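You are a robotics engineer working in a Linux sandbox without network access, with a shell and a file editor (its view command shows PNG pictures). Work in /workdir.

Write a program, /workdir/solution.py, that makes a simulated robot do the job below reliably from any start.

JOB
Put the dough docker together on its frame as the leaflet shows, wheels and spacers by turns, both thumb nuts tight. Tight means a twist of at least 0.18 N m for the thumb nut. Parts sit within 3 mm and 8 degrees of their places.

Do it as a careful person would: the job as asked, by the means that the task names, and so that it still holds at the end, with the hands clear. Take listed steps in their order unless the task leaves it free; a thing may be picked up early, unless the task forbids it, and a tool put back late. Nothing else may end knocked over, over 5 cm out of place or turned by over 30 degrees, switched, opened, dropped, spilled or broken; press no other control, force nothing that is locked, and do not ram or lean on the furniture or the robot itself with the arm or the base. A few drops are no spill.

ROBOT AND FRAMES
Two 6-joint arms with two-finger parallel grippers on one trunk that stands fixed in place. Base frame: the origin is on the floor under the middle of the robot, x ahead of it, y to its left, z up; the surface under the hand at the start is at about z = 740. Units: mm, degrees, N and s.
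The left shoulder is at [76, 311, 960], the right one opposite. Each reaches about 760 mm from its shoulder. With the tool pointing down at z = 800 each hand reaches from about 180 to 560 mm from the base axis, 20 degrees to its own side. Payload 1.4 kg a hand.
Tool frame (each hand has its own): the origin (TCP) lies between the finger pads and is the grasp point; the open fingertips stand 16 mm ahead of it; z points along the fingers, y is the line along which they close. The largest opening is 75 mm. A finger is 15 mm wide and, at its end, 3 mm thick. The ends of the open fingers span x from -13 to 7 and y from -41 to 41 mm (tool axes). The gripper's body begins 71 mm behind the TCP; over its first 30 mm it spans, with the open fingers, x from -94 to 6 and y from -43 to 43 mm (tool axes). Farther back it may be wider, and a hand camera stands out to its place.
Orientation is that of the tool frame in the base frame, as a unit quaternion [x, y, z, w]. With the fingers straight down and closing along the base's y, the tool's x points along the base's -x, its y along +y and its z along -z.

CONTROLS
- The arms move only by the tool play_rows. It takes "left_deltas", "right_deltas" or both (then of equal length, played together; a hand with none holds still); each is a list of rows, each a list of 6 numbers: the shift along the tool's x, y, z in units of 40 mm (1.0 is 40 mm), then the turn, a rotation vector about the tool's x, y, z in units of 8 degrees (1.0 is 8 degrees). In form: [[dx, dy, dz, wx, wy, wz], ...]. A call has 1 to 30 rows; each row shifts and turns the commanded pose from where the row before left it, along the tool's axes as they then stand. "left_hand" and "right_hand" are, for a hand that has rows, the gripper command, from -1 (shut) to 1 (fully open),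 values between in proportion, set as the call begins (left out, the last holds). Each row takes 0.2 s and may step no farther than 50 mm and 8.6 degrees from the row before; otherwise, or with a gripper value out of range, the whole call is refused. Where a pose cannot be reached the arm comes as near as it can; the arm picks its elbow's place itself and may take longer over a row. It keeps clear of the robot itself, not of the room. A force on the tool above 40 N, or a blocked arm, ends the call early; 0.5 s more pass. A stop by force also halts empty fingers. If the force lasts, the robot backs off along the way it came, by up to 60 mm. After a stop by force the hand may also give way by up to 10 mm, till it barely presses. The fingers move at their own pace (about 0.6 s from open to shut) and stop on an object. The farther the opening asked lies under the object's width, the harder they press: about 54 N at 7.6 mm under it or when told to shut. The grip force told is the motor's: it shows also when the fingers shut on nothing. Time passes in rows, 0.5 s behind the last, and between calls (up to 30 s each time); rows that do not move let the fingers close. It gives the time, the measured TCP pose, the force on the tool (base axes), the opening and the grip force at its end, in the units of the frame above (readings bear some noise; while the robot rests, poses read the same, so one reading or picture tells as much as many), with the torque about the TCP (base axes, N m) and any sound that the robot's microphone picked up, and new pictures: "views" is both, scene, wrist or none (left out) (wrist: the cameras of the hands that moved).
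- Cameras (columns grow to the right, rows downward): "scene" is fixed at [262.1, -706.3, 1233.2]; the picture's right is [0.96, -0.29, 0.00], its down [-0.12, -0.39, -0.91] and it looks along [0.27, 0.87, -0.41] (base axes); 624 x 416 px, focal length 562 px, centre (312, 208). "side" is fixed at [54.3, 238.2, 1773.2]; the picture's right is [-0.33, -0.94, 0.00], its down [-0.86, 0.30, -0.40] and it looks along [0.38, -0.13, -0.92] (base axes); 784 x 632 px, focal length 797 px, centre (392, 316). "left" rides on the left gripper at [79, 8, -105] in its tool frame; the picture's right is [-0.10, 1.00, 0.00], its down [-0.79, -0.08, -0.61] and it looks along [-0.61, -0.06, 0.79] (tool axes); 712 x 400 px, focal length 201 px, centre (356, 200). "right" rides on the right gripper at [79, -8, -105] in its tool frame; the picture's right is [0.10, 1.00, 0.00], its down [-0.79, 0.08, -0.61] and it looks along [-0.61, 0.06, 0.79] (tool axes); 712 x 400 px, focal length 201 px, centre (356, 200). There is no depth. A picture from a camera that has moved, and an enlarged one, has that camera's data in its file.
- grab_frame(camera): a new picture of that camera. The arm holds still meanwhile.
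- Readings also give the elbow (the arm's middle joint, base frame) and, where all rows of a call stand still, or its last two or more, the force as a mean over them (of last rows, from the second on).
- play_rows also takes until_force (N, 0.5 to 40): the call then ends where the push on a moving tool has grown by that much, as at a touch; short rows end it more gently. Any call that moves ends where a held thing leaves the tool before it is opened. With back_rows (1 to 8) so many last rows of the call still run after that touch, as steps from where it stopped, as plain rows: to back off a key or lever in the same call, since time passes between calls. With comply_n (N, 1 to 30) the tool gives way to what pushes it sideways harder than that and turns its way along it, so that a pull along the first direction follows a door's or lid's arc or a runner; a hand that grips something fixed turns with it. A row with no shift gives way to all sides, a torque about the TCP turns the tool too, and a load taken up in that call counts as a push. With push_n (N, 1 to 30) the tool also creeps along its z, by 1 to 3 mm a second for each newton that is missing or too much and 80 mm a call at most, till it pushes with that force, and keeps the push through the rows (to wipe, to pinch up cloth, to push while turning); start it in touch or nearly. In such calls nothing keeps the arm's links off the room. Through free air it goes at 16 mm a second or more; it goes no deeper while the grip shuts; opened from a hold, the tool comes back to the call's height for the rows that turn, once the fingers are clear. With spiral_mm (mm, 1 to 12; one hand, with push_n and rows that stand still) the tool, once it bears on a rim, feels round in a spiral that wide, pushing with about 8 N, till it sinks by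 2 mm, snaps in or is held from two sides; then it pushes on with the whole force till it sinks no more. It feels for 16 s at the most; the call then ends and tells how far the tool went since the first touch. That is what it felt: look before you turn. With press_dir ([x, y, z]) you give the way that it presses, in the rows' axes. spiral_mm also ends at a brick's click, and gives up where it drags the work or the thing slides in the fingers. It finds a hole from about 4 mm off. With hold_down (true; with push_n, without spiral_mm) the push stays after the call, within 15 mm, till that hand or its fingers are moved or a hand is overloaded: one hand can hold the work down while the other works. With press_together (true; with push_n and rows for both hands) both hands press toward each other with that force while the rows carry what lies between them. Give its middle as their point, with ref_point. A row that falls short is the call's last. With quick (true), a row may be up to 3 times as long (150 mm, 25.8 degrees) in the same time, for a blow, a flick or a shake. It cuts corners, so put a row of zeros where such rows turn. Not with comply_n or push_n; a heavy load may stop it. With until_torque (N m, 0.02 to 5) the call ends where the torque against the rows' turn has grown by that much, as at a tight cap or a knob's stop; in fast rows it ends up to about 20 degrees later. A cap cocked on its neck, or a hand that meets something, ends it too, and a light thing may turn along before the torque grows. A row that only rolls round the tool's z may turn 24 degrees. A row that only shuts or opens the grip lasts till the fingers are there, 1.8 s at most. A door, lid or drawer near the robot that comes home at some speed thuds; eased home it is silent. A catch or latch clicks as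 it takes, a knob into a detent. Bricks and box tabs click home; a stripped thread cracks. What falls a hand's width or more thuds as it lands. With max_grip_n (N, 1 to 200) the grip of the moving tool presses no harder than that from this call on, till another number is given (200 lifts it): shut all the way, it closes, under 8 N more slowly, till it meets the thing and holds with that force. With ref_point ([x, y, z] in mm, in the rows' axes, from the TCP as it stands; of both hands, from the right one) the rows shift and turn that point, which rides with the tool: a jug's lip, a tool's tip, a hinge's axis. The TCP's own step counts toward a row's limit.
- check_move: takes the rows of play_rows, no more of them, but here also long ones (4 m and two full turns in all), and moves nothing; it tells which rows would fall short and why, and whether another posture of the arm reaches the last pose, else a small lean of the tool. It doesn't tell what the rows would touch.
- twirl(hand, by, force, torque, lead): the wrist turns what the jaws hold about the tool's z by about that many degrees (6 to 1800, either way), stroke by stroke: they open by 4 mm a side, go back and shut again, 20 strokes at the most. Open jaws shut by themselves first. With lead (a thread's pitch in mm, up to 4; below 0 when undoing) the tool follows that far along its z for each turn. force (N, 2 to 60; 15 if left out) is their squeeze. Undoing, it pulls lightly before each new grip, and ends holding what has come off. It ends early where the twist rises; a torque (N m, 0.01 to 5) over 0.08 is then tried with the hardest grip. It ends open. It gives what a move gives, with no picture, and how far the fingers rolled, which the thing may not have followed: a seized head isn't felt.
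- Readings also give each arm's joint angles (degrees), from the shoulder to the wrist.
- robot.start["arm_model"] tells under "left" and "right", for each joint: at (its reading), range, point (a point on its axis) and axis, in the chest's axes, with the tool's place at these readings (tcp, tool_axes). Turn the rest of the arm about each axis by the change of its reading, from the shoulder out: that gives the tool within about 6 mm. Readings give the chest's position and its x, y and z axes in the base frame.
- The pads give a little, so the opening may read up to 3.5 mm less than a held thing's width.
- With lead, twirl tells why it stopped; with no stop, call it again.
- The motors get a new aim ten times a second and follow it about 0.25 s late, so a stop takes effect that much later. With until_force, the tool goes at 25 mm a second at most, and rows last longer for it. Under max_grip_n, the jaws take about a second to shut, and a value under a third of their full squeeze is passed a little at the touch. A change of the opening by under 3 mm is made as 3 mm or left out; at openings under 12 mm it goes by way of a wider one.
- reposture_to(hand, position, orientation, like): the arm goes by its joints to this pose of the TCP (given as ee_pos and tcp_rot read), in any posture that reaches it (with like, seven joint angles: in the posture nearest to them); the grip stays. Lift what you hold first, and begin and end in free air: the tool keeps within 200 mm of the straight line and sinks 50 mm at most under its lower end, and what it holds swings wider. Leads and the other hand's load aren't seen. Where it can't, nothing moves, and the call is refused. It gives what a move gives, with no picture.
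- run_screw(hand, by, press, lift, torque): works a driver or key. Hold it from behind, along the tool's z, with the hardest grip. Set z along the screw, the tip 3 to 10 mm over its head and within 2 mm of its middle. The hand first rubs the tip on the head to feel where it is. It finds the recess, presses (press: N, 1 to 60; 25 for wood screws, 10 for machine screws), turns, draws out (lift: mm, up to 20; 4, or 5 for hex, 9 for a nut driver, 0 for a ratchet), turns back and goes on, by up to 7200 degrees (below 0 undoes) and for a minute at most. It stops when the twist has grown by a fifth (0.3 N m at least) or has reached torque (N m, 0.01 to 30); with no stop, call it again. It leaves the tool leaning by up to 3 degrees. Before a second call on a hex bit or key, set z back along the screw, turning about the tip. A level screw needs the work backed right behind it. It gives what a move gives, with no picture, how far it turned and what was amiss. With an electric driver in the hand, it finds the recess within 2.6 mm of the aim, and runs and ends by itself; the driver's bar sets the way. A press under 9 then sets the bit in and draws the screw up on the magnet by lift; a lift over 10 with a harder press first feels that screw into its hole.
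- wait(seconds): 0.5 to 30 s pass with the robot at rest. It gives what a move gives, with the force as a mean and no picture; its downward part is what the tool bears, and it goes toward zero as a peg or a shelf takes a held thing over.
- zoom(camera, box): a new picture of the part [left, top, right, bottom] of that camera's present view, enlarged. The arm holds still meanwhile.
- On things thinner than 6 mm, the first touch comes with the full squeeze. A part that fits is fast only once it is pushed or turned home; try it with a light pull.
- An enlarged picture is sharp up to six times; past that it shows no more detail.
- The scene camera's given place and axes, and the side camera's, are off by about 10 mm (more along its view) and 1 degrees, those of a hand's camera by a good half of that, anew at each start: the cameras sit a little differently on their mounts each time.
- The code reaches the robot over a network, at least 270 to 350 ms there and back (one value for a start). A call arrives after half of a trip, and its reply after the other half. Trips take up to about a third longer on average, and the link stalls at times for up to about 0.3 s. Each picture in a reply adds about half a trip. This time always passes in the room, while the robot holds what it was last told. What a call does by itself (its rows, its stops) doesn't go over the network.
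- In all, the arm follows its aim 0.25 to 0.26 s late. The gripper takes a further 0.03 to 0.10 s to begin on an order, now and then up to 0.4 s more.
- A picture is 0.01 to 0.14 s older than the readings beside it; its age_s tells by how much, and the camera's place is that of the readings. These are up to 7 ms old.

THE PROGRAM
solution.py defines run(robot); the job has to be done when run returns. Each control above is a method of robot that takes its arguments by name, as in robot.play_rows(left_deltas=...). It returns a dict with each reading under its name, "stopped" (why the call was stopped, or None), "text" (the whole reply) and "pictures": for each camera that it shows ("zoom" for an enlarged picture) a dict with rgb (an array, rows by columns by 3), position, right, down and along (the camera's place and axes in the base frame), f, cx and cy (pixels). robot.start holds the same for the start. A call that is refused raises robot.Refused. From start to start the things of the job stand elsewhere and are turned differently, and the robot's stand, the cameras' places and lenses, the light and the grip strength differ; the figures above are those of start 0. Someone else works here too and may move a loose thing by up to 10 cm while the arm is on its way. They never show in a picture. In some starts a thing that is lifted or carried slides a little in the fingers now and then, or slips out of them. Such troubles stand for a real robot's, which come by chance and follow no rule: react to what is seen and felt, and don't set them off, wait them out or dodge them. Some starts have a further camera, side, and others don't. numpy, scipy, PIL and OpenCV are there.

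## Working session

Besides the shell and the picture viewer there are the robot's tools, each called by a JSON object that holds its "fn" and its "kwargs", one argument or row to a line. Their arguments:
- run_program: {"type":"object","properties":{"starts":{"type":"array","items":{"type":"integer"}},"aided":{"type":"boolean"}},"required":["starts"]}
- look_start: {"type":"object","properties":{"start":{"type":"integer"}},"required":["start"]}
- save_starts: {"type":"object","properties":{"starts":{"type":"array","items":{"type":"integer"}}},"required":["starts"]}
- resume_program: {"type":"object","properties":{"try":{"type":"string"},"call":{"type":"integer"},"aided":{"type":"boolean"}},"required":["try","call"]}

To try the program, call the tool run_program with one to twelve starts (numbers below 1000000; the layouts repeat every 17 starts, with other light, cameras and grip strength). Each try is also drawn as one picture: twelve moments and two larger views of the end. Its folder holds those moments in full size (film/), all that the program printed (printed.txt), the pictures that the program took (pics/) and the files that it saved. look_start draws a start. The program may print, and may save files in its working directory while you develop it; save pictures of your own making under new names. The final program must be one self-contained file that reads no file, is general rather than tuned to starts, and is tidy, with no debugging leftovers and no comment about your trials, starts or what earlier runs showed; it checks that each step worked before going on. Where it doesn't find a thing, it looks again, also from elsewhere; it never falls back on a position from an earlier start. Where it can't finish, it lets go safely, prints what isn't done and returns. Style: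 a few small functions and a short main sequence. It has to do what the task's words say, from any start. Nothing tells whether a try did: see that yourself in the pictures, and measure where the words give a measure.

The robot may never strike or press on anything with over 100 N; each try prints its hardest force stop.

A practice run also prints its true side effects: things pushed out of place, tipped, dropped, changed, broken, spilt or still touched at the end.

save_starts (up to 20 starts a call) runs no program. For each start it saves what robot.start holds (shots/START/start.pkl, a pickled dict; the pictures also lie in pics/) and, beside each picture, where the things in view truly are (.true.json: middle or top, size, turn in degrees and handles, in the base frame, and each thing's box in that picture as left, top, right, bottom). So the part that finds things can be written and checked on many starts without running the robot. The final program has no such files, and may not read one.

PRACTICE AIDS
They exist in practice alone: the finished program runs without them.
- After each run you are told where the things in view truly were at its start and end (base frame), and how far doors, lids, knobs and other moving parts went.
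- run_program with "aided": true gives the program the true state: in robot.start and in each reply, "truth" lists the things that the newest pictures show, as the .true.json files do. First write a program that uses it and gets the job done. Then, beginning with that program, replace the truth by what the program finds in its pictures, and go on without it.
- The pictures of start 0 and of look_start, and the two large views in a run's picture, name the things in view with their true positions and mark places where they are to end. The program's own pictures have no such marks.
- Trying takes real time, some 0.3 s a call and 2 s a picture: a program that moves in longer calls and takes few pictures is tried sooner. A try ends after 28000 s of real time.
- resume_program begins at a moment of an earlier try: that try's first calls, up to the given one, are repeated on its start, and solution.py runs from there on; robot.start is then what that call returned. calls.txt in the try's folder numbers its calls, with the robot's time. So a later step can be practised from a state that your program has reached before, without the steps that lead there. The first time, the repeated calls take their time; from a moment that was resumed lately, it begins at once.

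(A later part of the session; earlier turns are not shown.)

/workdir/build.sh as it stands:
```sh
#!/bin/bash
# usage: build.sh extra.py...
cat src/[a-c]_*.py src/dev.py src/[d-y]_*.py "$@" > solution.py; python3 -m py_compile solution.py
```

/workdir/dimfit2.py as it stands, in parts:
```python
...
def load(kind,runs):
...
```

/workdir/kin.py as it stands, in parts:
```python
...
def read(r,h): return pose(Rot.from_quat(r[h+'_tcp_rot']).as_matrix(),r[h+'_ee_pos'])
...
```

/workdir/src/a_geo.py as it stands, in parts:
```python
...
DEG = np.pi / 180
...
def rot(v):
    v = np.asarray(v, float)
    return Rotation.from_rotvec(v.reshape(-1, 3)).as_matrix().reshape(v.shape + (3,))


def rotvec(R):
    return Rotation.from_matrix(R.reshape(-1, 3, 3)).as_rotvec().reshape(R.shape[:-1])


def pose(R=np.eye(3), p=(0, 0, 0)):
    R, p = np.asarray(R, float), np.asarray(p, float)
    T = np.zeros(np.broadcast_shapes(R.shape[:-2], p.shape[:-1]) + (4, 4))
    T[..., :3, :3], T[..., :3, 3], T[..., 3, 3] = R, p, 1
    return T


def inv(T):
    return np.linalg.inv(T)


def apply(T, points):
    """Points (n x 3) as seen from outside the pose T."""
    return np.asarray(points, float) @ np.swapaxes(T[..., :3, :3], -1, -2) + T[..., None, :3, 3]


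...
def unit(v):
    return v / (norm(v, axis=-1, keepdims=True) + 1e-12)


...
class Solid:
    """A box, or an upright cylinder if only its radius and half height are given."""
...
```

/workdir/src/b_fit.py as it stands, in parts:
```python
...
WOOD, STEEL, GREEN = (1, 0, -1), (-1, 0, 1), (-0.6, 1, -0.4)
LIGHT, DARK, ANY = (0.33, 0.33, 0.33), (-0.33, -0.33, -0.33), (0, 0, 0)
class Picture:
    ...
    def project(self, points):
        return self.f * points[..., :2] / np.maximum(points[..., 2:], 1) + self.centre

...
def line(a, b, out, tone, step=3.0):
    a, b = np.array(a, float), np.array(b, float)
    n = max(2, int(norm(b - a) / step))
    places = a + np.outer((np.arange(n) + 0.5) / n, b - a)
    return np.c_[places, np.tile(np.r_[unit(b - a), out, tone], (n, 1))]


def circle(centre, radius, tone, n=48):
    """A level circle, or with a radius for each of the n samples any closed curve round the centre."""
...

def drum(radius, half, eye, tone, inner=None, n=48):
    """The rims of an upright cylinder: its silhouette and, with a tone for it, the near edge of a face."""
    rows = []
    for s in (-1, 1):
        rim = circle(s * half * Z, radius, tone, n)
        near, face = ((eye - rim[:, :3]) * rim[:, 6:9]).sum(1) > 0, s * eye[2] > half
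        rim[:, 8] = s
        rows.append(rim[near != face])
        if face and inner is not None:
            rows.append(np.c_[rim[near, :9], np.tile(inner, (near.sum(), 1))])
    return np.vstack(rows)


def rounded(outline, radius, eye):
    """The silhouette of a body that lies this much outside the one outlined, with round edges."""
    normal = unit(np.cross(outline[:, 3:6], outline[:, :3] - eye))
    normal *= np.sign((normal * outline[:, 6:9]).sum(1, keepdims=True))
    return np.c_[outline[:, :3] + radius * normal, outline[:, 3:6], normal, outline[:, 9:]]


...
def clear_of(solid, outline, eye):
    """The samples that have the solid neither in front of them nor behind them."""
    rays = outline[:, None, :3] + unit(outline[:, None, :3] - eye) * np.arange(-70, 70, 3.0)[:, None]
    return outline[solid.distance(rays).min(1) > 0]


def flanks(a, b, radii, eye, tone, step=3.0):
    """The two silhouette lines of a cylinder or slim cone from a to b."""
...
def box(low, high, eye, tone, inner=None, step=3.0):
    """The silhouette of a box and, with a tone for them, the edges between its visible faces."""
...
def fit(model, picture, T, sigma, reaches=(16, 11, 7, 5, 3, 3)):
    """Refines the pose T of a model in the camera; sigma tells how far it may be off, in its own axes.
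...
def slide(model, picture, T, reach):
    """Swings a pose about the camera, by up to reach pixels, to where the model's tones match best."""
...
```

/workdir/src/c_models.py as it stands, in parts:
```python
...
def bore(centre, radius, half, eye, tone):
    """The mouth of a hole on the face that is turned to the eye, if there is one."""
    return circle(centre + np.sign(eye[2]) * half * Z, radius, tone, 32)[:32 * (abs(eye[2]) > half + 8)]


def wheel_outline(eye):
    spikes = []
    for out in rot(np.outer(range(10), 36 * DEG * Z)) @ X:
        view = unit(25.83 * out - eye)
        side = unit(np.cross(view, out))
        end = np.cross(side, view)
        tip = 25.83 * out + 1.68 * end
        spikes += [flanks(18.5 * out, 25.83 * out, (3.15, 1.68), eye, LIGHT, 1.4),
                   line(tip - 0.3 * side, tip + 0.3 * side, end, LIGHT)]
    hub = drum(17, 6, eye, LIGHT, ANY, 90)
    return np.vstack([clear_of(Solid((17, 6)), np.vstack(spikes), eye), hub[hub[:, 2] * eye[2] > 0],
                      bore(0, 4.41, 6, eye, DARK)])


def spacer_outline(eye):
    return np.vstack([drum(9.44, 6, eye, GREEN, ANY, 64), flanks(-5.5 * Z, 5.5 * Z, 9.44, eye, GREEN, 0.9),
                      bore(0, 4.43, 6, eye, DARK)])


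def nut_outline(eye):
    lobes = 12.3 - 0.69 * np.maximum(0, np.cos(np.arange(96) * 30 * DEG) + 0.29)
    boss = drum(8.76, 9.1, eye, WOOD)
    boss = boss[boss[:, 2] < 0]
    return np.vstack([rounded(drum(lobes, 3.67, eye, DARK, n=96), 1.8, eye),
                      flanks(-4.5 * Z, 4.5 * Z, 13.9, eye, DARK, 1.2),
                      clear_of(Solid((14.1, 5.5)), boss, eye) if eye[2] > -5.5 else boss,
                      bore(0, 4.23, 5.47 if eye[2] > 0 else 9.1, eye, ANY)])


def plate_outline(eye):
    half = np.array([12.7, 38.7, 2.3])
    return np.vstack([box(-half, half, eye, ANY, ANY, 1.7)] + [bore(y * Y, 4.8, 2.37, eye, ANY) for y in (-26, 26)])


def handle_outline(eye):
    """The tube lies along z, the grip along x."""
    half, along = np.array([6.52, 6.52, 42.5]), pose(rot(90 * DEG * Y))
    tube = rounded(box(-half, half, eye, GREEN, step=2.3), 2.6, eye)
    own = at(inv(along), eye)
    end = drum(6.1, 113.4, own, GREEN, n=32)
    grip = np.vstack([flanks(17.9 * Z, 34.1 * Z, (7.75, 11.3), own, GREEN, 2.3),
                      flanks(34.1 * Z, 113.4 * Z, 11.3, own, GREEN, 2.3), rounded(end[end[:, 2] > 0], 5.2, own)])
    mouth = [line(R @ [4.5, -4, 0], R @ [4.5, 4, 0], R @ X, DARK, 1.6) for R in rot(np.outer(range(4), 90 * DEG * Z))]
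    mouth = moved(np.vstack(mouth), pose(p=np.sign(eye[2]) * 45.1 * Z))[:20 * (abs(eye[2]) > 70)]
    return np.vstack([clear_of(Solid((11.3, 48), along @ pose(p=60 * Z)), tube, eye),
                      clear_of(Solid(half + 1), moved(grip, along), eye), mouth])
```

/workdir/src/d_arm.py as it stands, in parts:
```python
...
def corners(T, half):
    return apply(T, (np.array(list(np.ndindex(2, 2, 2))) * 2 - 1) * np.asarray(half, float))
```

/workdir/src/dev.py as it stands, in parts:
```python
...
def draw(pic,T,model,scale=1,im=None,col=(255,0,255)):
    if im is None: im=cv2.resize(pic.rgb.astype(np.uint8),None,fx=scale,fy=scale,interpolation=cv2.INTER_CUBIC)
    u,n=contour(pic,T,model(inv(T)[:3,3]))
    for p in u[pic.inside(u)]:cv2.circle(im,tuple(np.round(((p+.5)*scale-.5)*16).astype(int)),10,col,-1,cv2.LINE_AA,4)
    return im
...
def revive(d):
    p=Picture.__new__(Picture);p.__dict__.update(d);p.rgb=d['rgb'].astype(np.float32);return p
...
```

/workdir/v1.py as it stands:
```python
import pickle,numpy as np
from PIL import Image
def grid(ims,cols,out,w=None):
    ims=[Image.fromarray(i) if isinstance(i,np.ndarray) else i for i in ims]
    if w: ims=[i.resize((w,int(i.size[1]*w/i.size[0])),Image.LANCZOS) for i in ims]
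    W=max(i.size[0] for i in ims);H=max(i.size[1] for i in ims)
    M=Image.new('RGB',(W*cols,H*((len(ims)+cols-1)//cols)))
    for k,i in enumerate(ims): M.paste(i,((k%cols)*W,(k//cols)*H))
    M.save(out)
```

View /workdir/a.png

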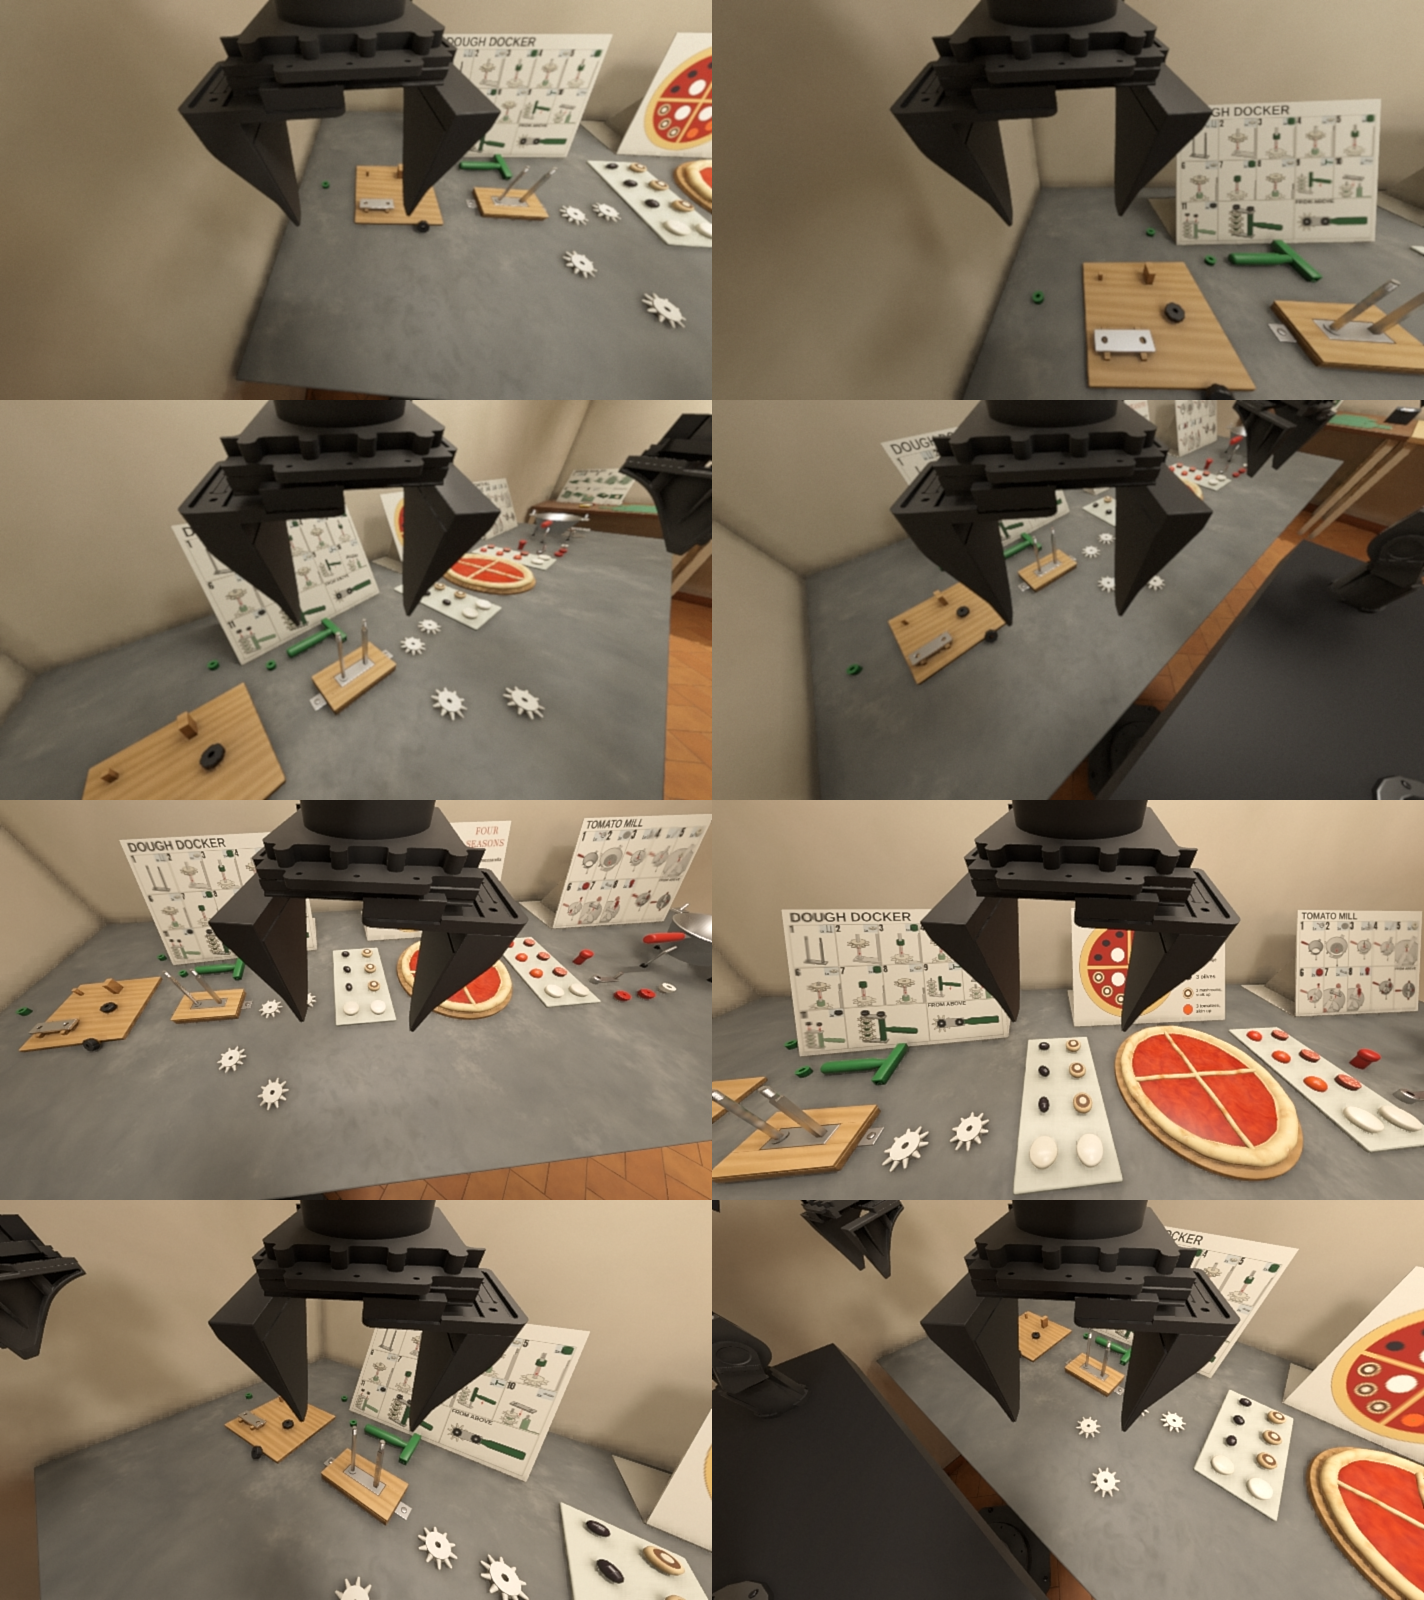

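```bash
cd /workdir && python3 - <<'EOF'
import re
s=open('src/b_fit.py').read()
a=s.index('def drum(');b=s.index('def rounded(')
s=s[:a]+'''def drum(radius, half, eye, tone, n=48, bevel=0.0):
    """The rims of an upright cylinder: its silhouette, and the near edge of the face that shows."""
    rows = []
    for s in (-1, 1):
        rim, lip = circle(s * (half - bevel) * Z, radius, tone, n), circle(s * half * Z, radius - bevel, tone, n)
        rim[:, 8] = lip[:, 8] = s
        view, face = eye - rim[:, :3], s * eye[2] > half
        side, slope = (view[:, :2] * rim[:, 6:8]).sum(1) > 0, (view * rim[:, 6:9]).sum(1) > 0
        rows += [rim[side != slope], lip[slope != face], toneless(lip[slope & face & (side | (bevel > 0))])]
    return np.vstack(rows)


def toneless(outline):
    return np.c_[outline[:, :9], 0 * outline[:, 9:]]


'''+s[b:]
open('src/b_fit.py','w').write(s)
s=open('src/c_models.py').read()
a=s.index('def wheel_outline(');b=s.index('def plate_outline(')
s=s[:a]+'''def wheel_outline(eye):
    spikes = []
    for out in rot(np.outer(range(10), 36 * DEG * Z)) @ X:
        view = unit(25.89 * out - eye)
        side = unit(np.cross(view, out))
        end = np.cross(side, view)
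        tip = 25.89 * out + 1.77 * end
        spikes += [flanks(18.5 * out, 25.89 * out, (3.17, 1.77), eye, LIGHT, 1.4),
                   line(tip - 0.3 * side, tip + 0.3 * side, end, LIGHT)]
    return np.vstack([clear_of(Solid((17, 6)), np.vstack(spikes), eye), drum(17, 6, eye, LIGHT, 90),
                      bore(0, 4.45, 6, eye, DARK)])


def spacer_outline(eye):
    return np.vstack([drum(9.47, 6.02, eye, GREEN, 64), flanks(-5.3 * Z, 5.3 * Z, 9.47, eye, GREEN, 0.9),
                      bore(0, 4.47, 6.02, eye, DARK)])


def nut_outline(eye):
    """The knob is centred on the origin, with the brass boss below it."""
    lobes = 13.95 - 0.77 * np.maximum(0, np.cos(np.arange(96) * 30 * DEG) + 0.06)
    boss = np.vstack([drum(8, 9.53, eye, WOOD), flanks(-9.53 * Z, -5.5 * Z, 8, eye, WOOD, 0.5)])
    boss = boss[boss[:, 2] < 0]
    return np.vstack([drum(lobes, 5.5, eye, DARK, 96, 0.93), bore(0, 4.24, 5.5 if eye[2] > 0 else 9.53, eye, ANY),
                      clear_of(Solid((13.3, 5.3)), boss, eye) if eye[2] > -5.5 else boss])


'''+s[b:]
s=s.replace("    end = drum(6.1, 113.4, own, GREEN, n=32)\n","    end = drum(6.1, 113.4, own, GREEN, 32)\n    end = end[end[:, 9:].any(1)]\n")
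open('src/c_models.py','w').write(s)
EOF
./build.sh; cat > t9.py <<'EOF'
from dimfit3 import *
d=dict(hx=95.,hy=100.,bx=58.,by=-16.,bhx=13.,bhy=6.,bh=33.,px=55.,py=70.,ph=3.5,pz=18.,rx=-50.,ry=50.,rs=24.,rhx=21.,rhy=4.,rz=9.)
def bx(c,h,eye,tone=ANY,step=1.0):
    c=np.array(c,float);h=np.array(h,float);o=box(c-h,c+h,eye,tone,ANY,step);return o
def slab(eye): return box([-d['hx'],-d['hy'],-10],[d['hx'],d['hy'],0],eye,WOOD,ANY,4)
def board(eye):
    return np.vstack([slab(eye),bx([d['bx'],d['by'],d['bh']/2],[d['bhx'],d['bhy'],d['bh']/2],eye),bx([d['px'],d['py'],d['pz']/2],[d['ph'],d['ph'],d['pz']/2],eye)]+[bx([d['rx'],d['ry']+s*d['rs'],d['rz']/2],[d['rhx'],d['rhy'],d['rz']/2],eye) for s in(-1,1)])
ims=[];items=[]
for s,k,c,yaw in ((9,1,(577,260),3),(13,1,(530,226),1),(13,0,(530,226),1),(1,0,(430,255),-12)):
    L=pickle.load(open(f'runs/007_start{s}/log.pkl','rb'))
    p=revive([e for e in L if e['kind']=='survey'][k]['pic'])
    T=slide(slab,p,inv(p.pose)@pose(rot(yaw*DEG*Z),[*c,750]),10)
    T,sh,_=fit(slab,p,T,[20,20,20,.02,.02,.2],(9,7,5,3,3));B=p.pose@T;print(s,sh,B[:3,3],np.degrees(rotvec(B[:3,:3])))
    im=draw(p,T,board,4);u=p.project(apply(T,corners(np.eye(4),[100,105,25])))*4;lo=np.maximum(u.min(0),0).astype(int);hi=u.max(0).astype(int)
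    ims.append(im[lo[1]:hi[1],lo[0]:hi[0]][::-1,::-1].copy())
grid(ims,2,'a.png',800)
EOF
python3 t9.py; grep -h -A14 'parts board' shots/9/pics/000_scene.true.json | head -30; python3 - <<'EOF'
import json,glob
for s in (0,9,13,1,12):
    seen={}
    for f in sorted(glob.glob(f'/workdir/shots/{s}/pics/*.true.json')):
        for t in json.load(open(f))['things']:
            if not any(w in t['name'] for w in ['wheel','spacer','docker h','nut','olive','mozz','mush']): seen[t['name']]=t
    for t in seen.values(): print(s,{k:v for k,v in t.items() if k!='box'})
EOF
```

```text
9 0.9595959595959596 [566.59 262.63 743.78] [0.33 0.52 3.45]
13 0.9622641509433962 [524.27 240.13 743.72] [0.76 0.58 3.14]
13 0.7946127946127947 [523.06 238.66 742.69] [0.49 0.87 2.85]
1 0.7338709677419355 [425.42 255.07 743.85] [  0.27   0.98 -12.26]
{"time_s": 0.0, "things": [{"name": "spiked wheel", "centre": [414.0, -96.0, 746.0], "size": [55.0, 53.0, 12.0], "yaw": 27.0, "tilt": 0, "foot_top_z": [740.0, 752.0], "box": [258, 279, 293, 302]}, {"name": "spacer ring", "centre": [765.0, 206.0, 746.0], "size": [19.0, 18.0, 12.0], "yaw": -82.0, "tilt": 0, "foot_top_z": [740.0, 752.0]}, {"name": "spiked wheel", "centre": [536.0, -155.0, 746.0], "size": [55.0, 53.0, 12.0], "yaw": 96.0, "tilt": 0, "foot_top_z": [740.0, 752.0], "box": [340, 299, 377, 324]}, {"name": "spacer ring", "centre": [685.0, 111.0, 746.0], "size": [19.0, 18.0, 12.0], "yaw": -82.0, "tilt": 0, "foot_top_z": [740.0, 752.0], "box": [405, 214, 415, 224]}, {"name": "spiked wheel", "centre": [340.0, -190.0, 746.0], "size": [55.0, 53.0, 12.0], "yaw": 133.0, "tilt": 0, "foot_top_z": [740.0, 752.0], "box": [204, 321, 243, 349]}, {"name": "spacer ring", "centre": [589.0, 441.0, 746.0], "size": [19.0, 18.0, 12.0], "yaw": 177.0, "tilt": 0, "foot_top_z":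 [740.0, 752.0], "box": [336, 153, 343, 160]}, {"name": "spiked wheel", "centre": [551.0, -236.0, 746.0], "size": [55.0, 53.0, 12.0], "yaw": -62.0, "tilt": 0, "foot_top_z": [740.0, 752.0], "box": [360, 336, 400, 366]}, {"name": "docker handle", "centre": [689.0, 10.0, 751.0], "size": [128.0, 23.0, 89.0], "yaw": 92.0, "tilt": 87, "foot_top_z": [738.0, 765.0], "box": [411, 222, 465, 271]}, {"name": "side plate", "centre": [524.0, 307.0, 761.0], "size": [78.0, 26.0, 5.0], "yaw": -87.0, "tilt": 0, "foot_top_z": [759.0, 764.0], "box": [312, 165, 328, 181]}, {"name": "thumb nut", "centre": [475.0, 204.0, 753.0], "size": [28.0, 27.0, 15.0], "yaw": -128.0, "tilt": 56, "foot_top_z": [733.0, 773.0], "box": [295, 190, 307, 204]}, {"name": "thumb nut", "centre": [568.0, 224.0, 757.0], "size": [28.0, 27.0, 15.0], "yaw": -113.0, "tilt": 0, "foot_top_z": [750.0, 765.0], "box": [338, 184, 351, 195]}, {"name": "dough docker frame", "centre": [557.0, -10.0, 810.0], "size": [78.0, 26.0, 112.0], "yaw": -90.0, "tilt": 0, "foot_top_z": [754.0, 866.0], "box": [346, 186, 368, 263]}, {"name": "mozzarella slice", "centre": [510.0, -348.0, 754.0], "size": [38.0, 36.0, 13.0], "yaw": -30.0, "tilt": 0, "foot_top_z": [748.0, 761.0], "box": [348, 402, 381, 416]}, {"name": "parts board", "centre": [577.0, 260.0, 762.0], "size": [200.0, 190.0, 43.0], "yaw": -87.0, "tilt": 0, "foot_top_z": [740.0, 783.0], "box": [298, 163, 399, 214]}, {"name": "mozzarella slice", "centre": [507.0, -412.0, 754.0], "size": [38.0, 36.0, 13.0], "yaw": 30.0, "tilt": 0, "foot_top_z": [748.0, 761.0]}, {"name": "black olive", "centre": [576.0, -348.0, 757.0], "size": [25.0, 19.0, 18.0], "yaw": 7.0, "tilt": 0, "foot_top_z": [748.0, 766.0], "box": [411, 404, 434, 416]}]}
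0 {'name': 'side plate', 'centre': [487.0, 370.0, 761.0], 'size': [78.0, 26.0, 5.0], 'yaw': -90.0, 'tilt': 0, 'foot_top_z': [759.0, 764.0]}
0 {'name': 'dough docker frame', 'centre': [507.0, 40.0, 810.0], 'size': [78.0, 26.0, 112.0], 'yaw': -90.0, 'tilt': 0, 'foot_top_z': [754.0, 866.0]}
9 {'name': 'side plate', 'centre': [524.0, 307.0, 761.0], 'size': [78.0, 26.0, 5.0], 'yaw': -87.0, 'tilt': 0, 'foot_top_z': [759.0, 764.0]}
9 {'name': 'dough docker frame', 'centre': [557.0, -10.0, 810.0], 'size': [78.0, 26.0, 112.0], 'yaw': -90.0, 'tilt': 0, 'foot_top_z': [754.0, 866.0]}
9 {'name': 'parts board', 'centre': [577.0, 260.0, 762.0], 'size': [200.0, 190.0, 43.0], 'yaw': -87.0, 'tilt': 0, 'foot_top_z': [740.0, 783.0]}
13 {'name': 'side plate', 'centre': [479.0, 274.0, 761.0], 'size': [78.0, 26.0, 5.0], 'yaw': -89.0, 'tilt': 0, 'foot_top_z': [759.0, 764.0]}
13 {'name': 'dough docker frame', 'centre': [507.0, -60.0, 810.0], 'size': [78.0, 26.0, 112.0], 'yaw': -90.0, 'tilt': 0, 'foot_top_z': [754.0, 866.0]}
13 {'name': 'parts board', 'centre': [530.0, 226.0, 762.0], 'size': [200.0, 190.0, 43.0], 'yaw': -89.0, 'tilt': 0, 'foot_top_z': [740.0, 783.0]}
1 {'name': 'side plate', 'centre': [391.0, 314.0, 761.0], 'size': [78.0, 26.0, 5.0], 'yaw': -102.0, 'tilt': 0, 'foot_top_z': [759.0, 764.0]}
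1 {'name': 'dough docker frame', 'centre': [507.0, -60.0, 810.0], 'size': [78.0, 26.0, 112.0], 'yaw': -90.0, 'tilt': 0, 'foot_top_z': [754.0, 866.0]}
1 {'name': 'parts board', 'centre': [430.0, 255.0, 762.0], 'size': [200.0, 190.0, 43.0], 'yaw': -102.0, 'tilt': 0, 'foot_top_z': [740.0, 783.0]}
12 {'name': 'side plate', 'centre': [523.0, 363.0, 761.0], 'size': [78.0, 26.0, 5.0], 'yaw': -99.0, 'tilt': 0, 'foot_top_z': [759.0, 764.0]}
12 {'name': 'dough docker frame', 'centre': [507.0, 40.0, 810.0], 'size': [78.0, 26.0, 112.0], 'yaw': -90.0, 'tilt': 0, 'foot_top_z': [754.0, 866.0]}
```

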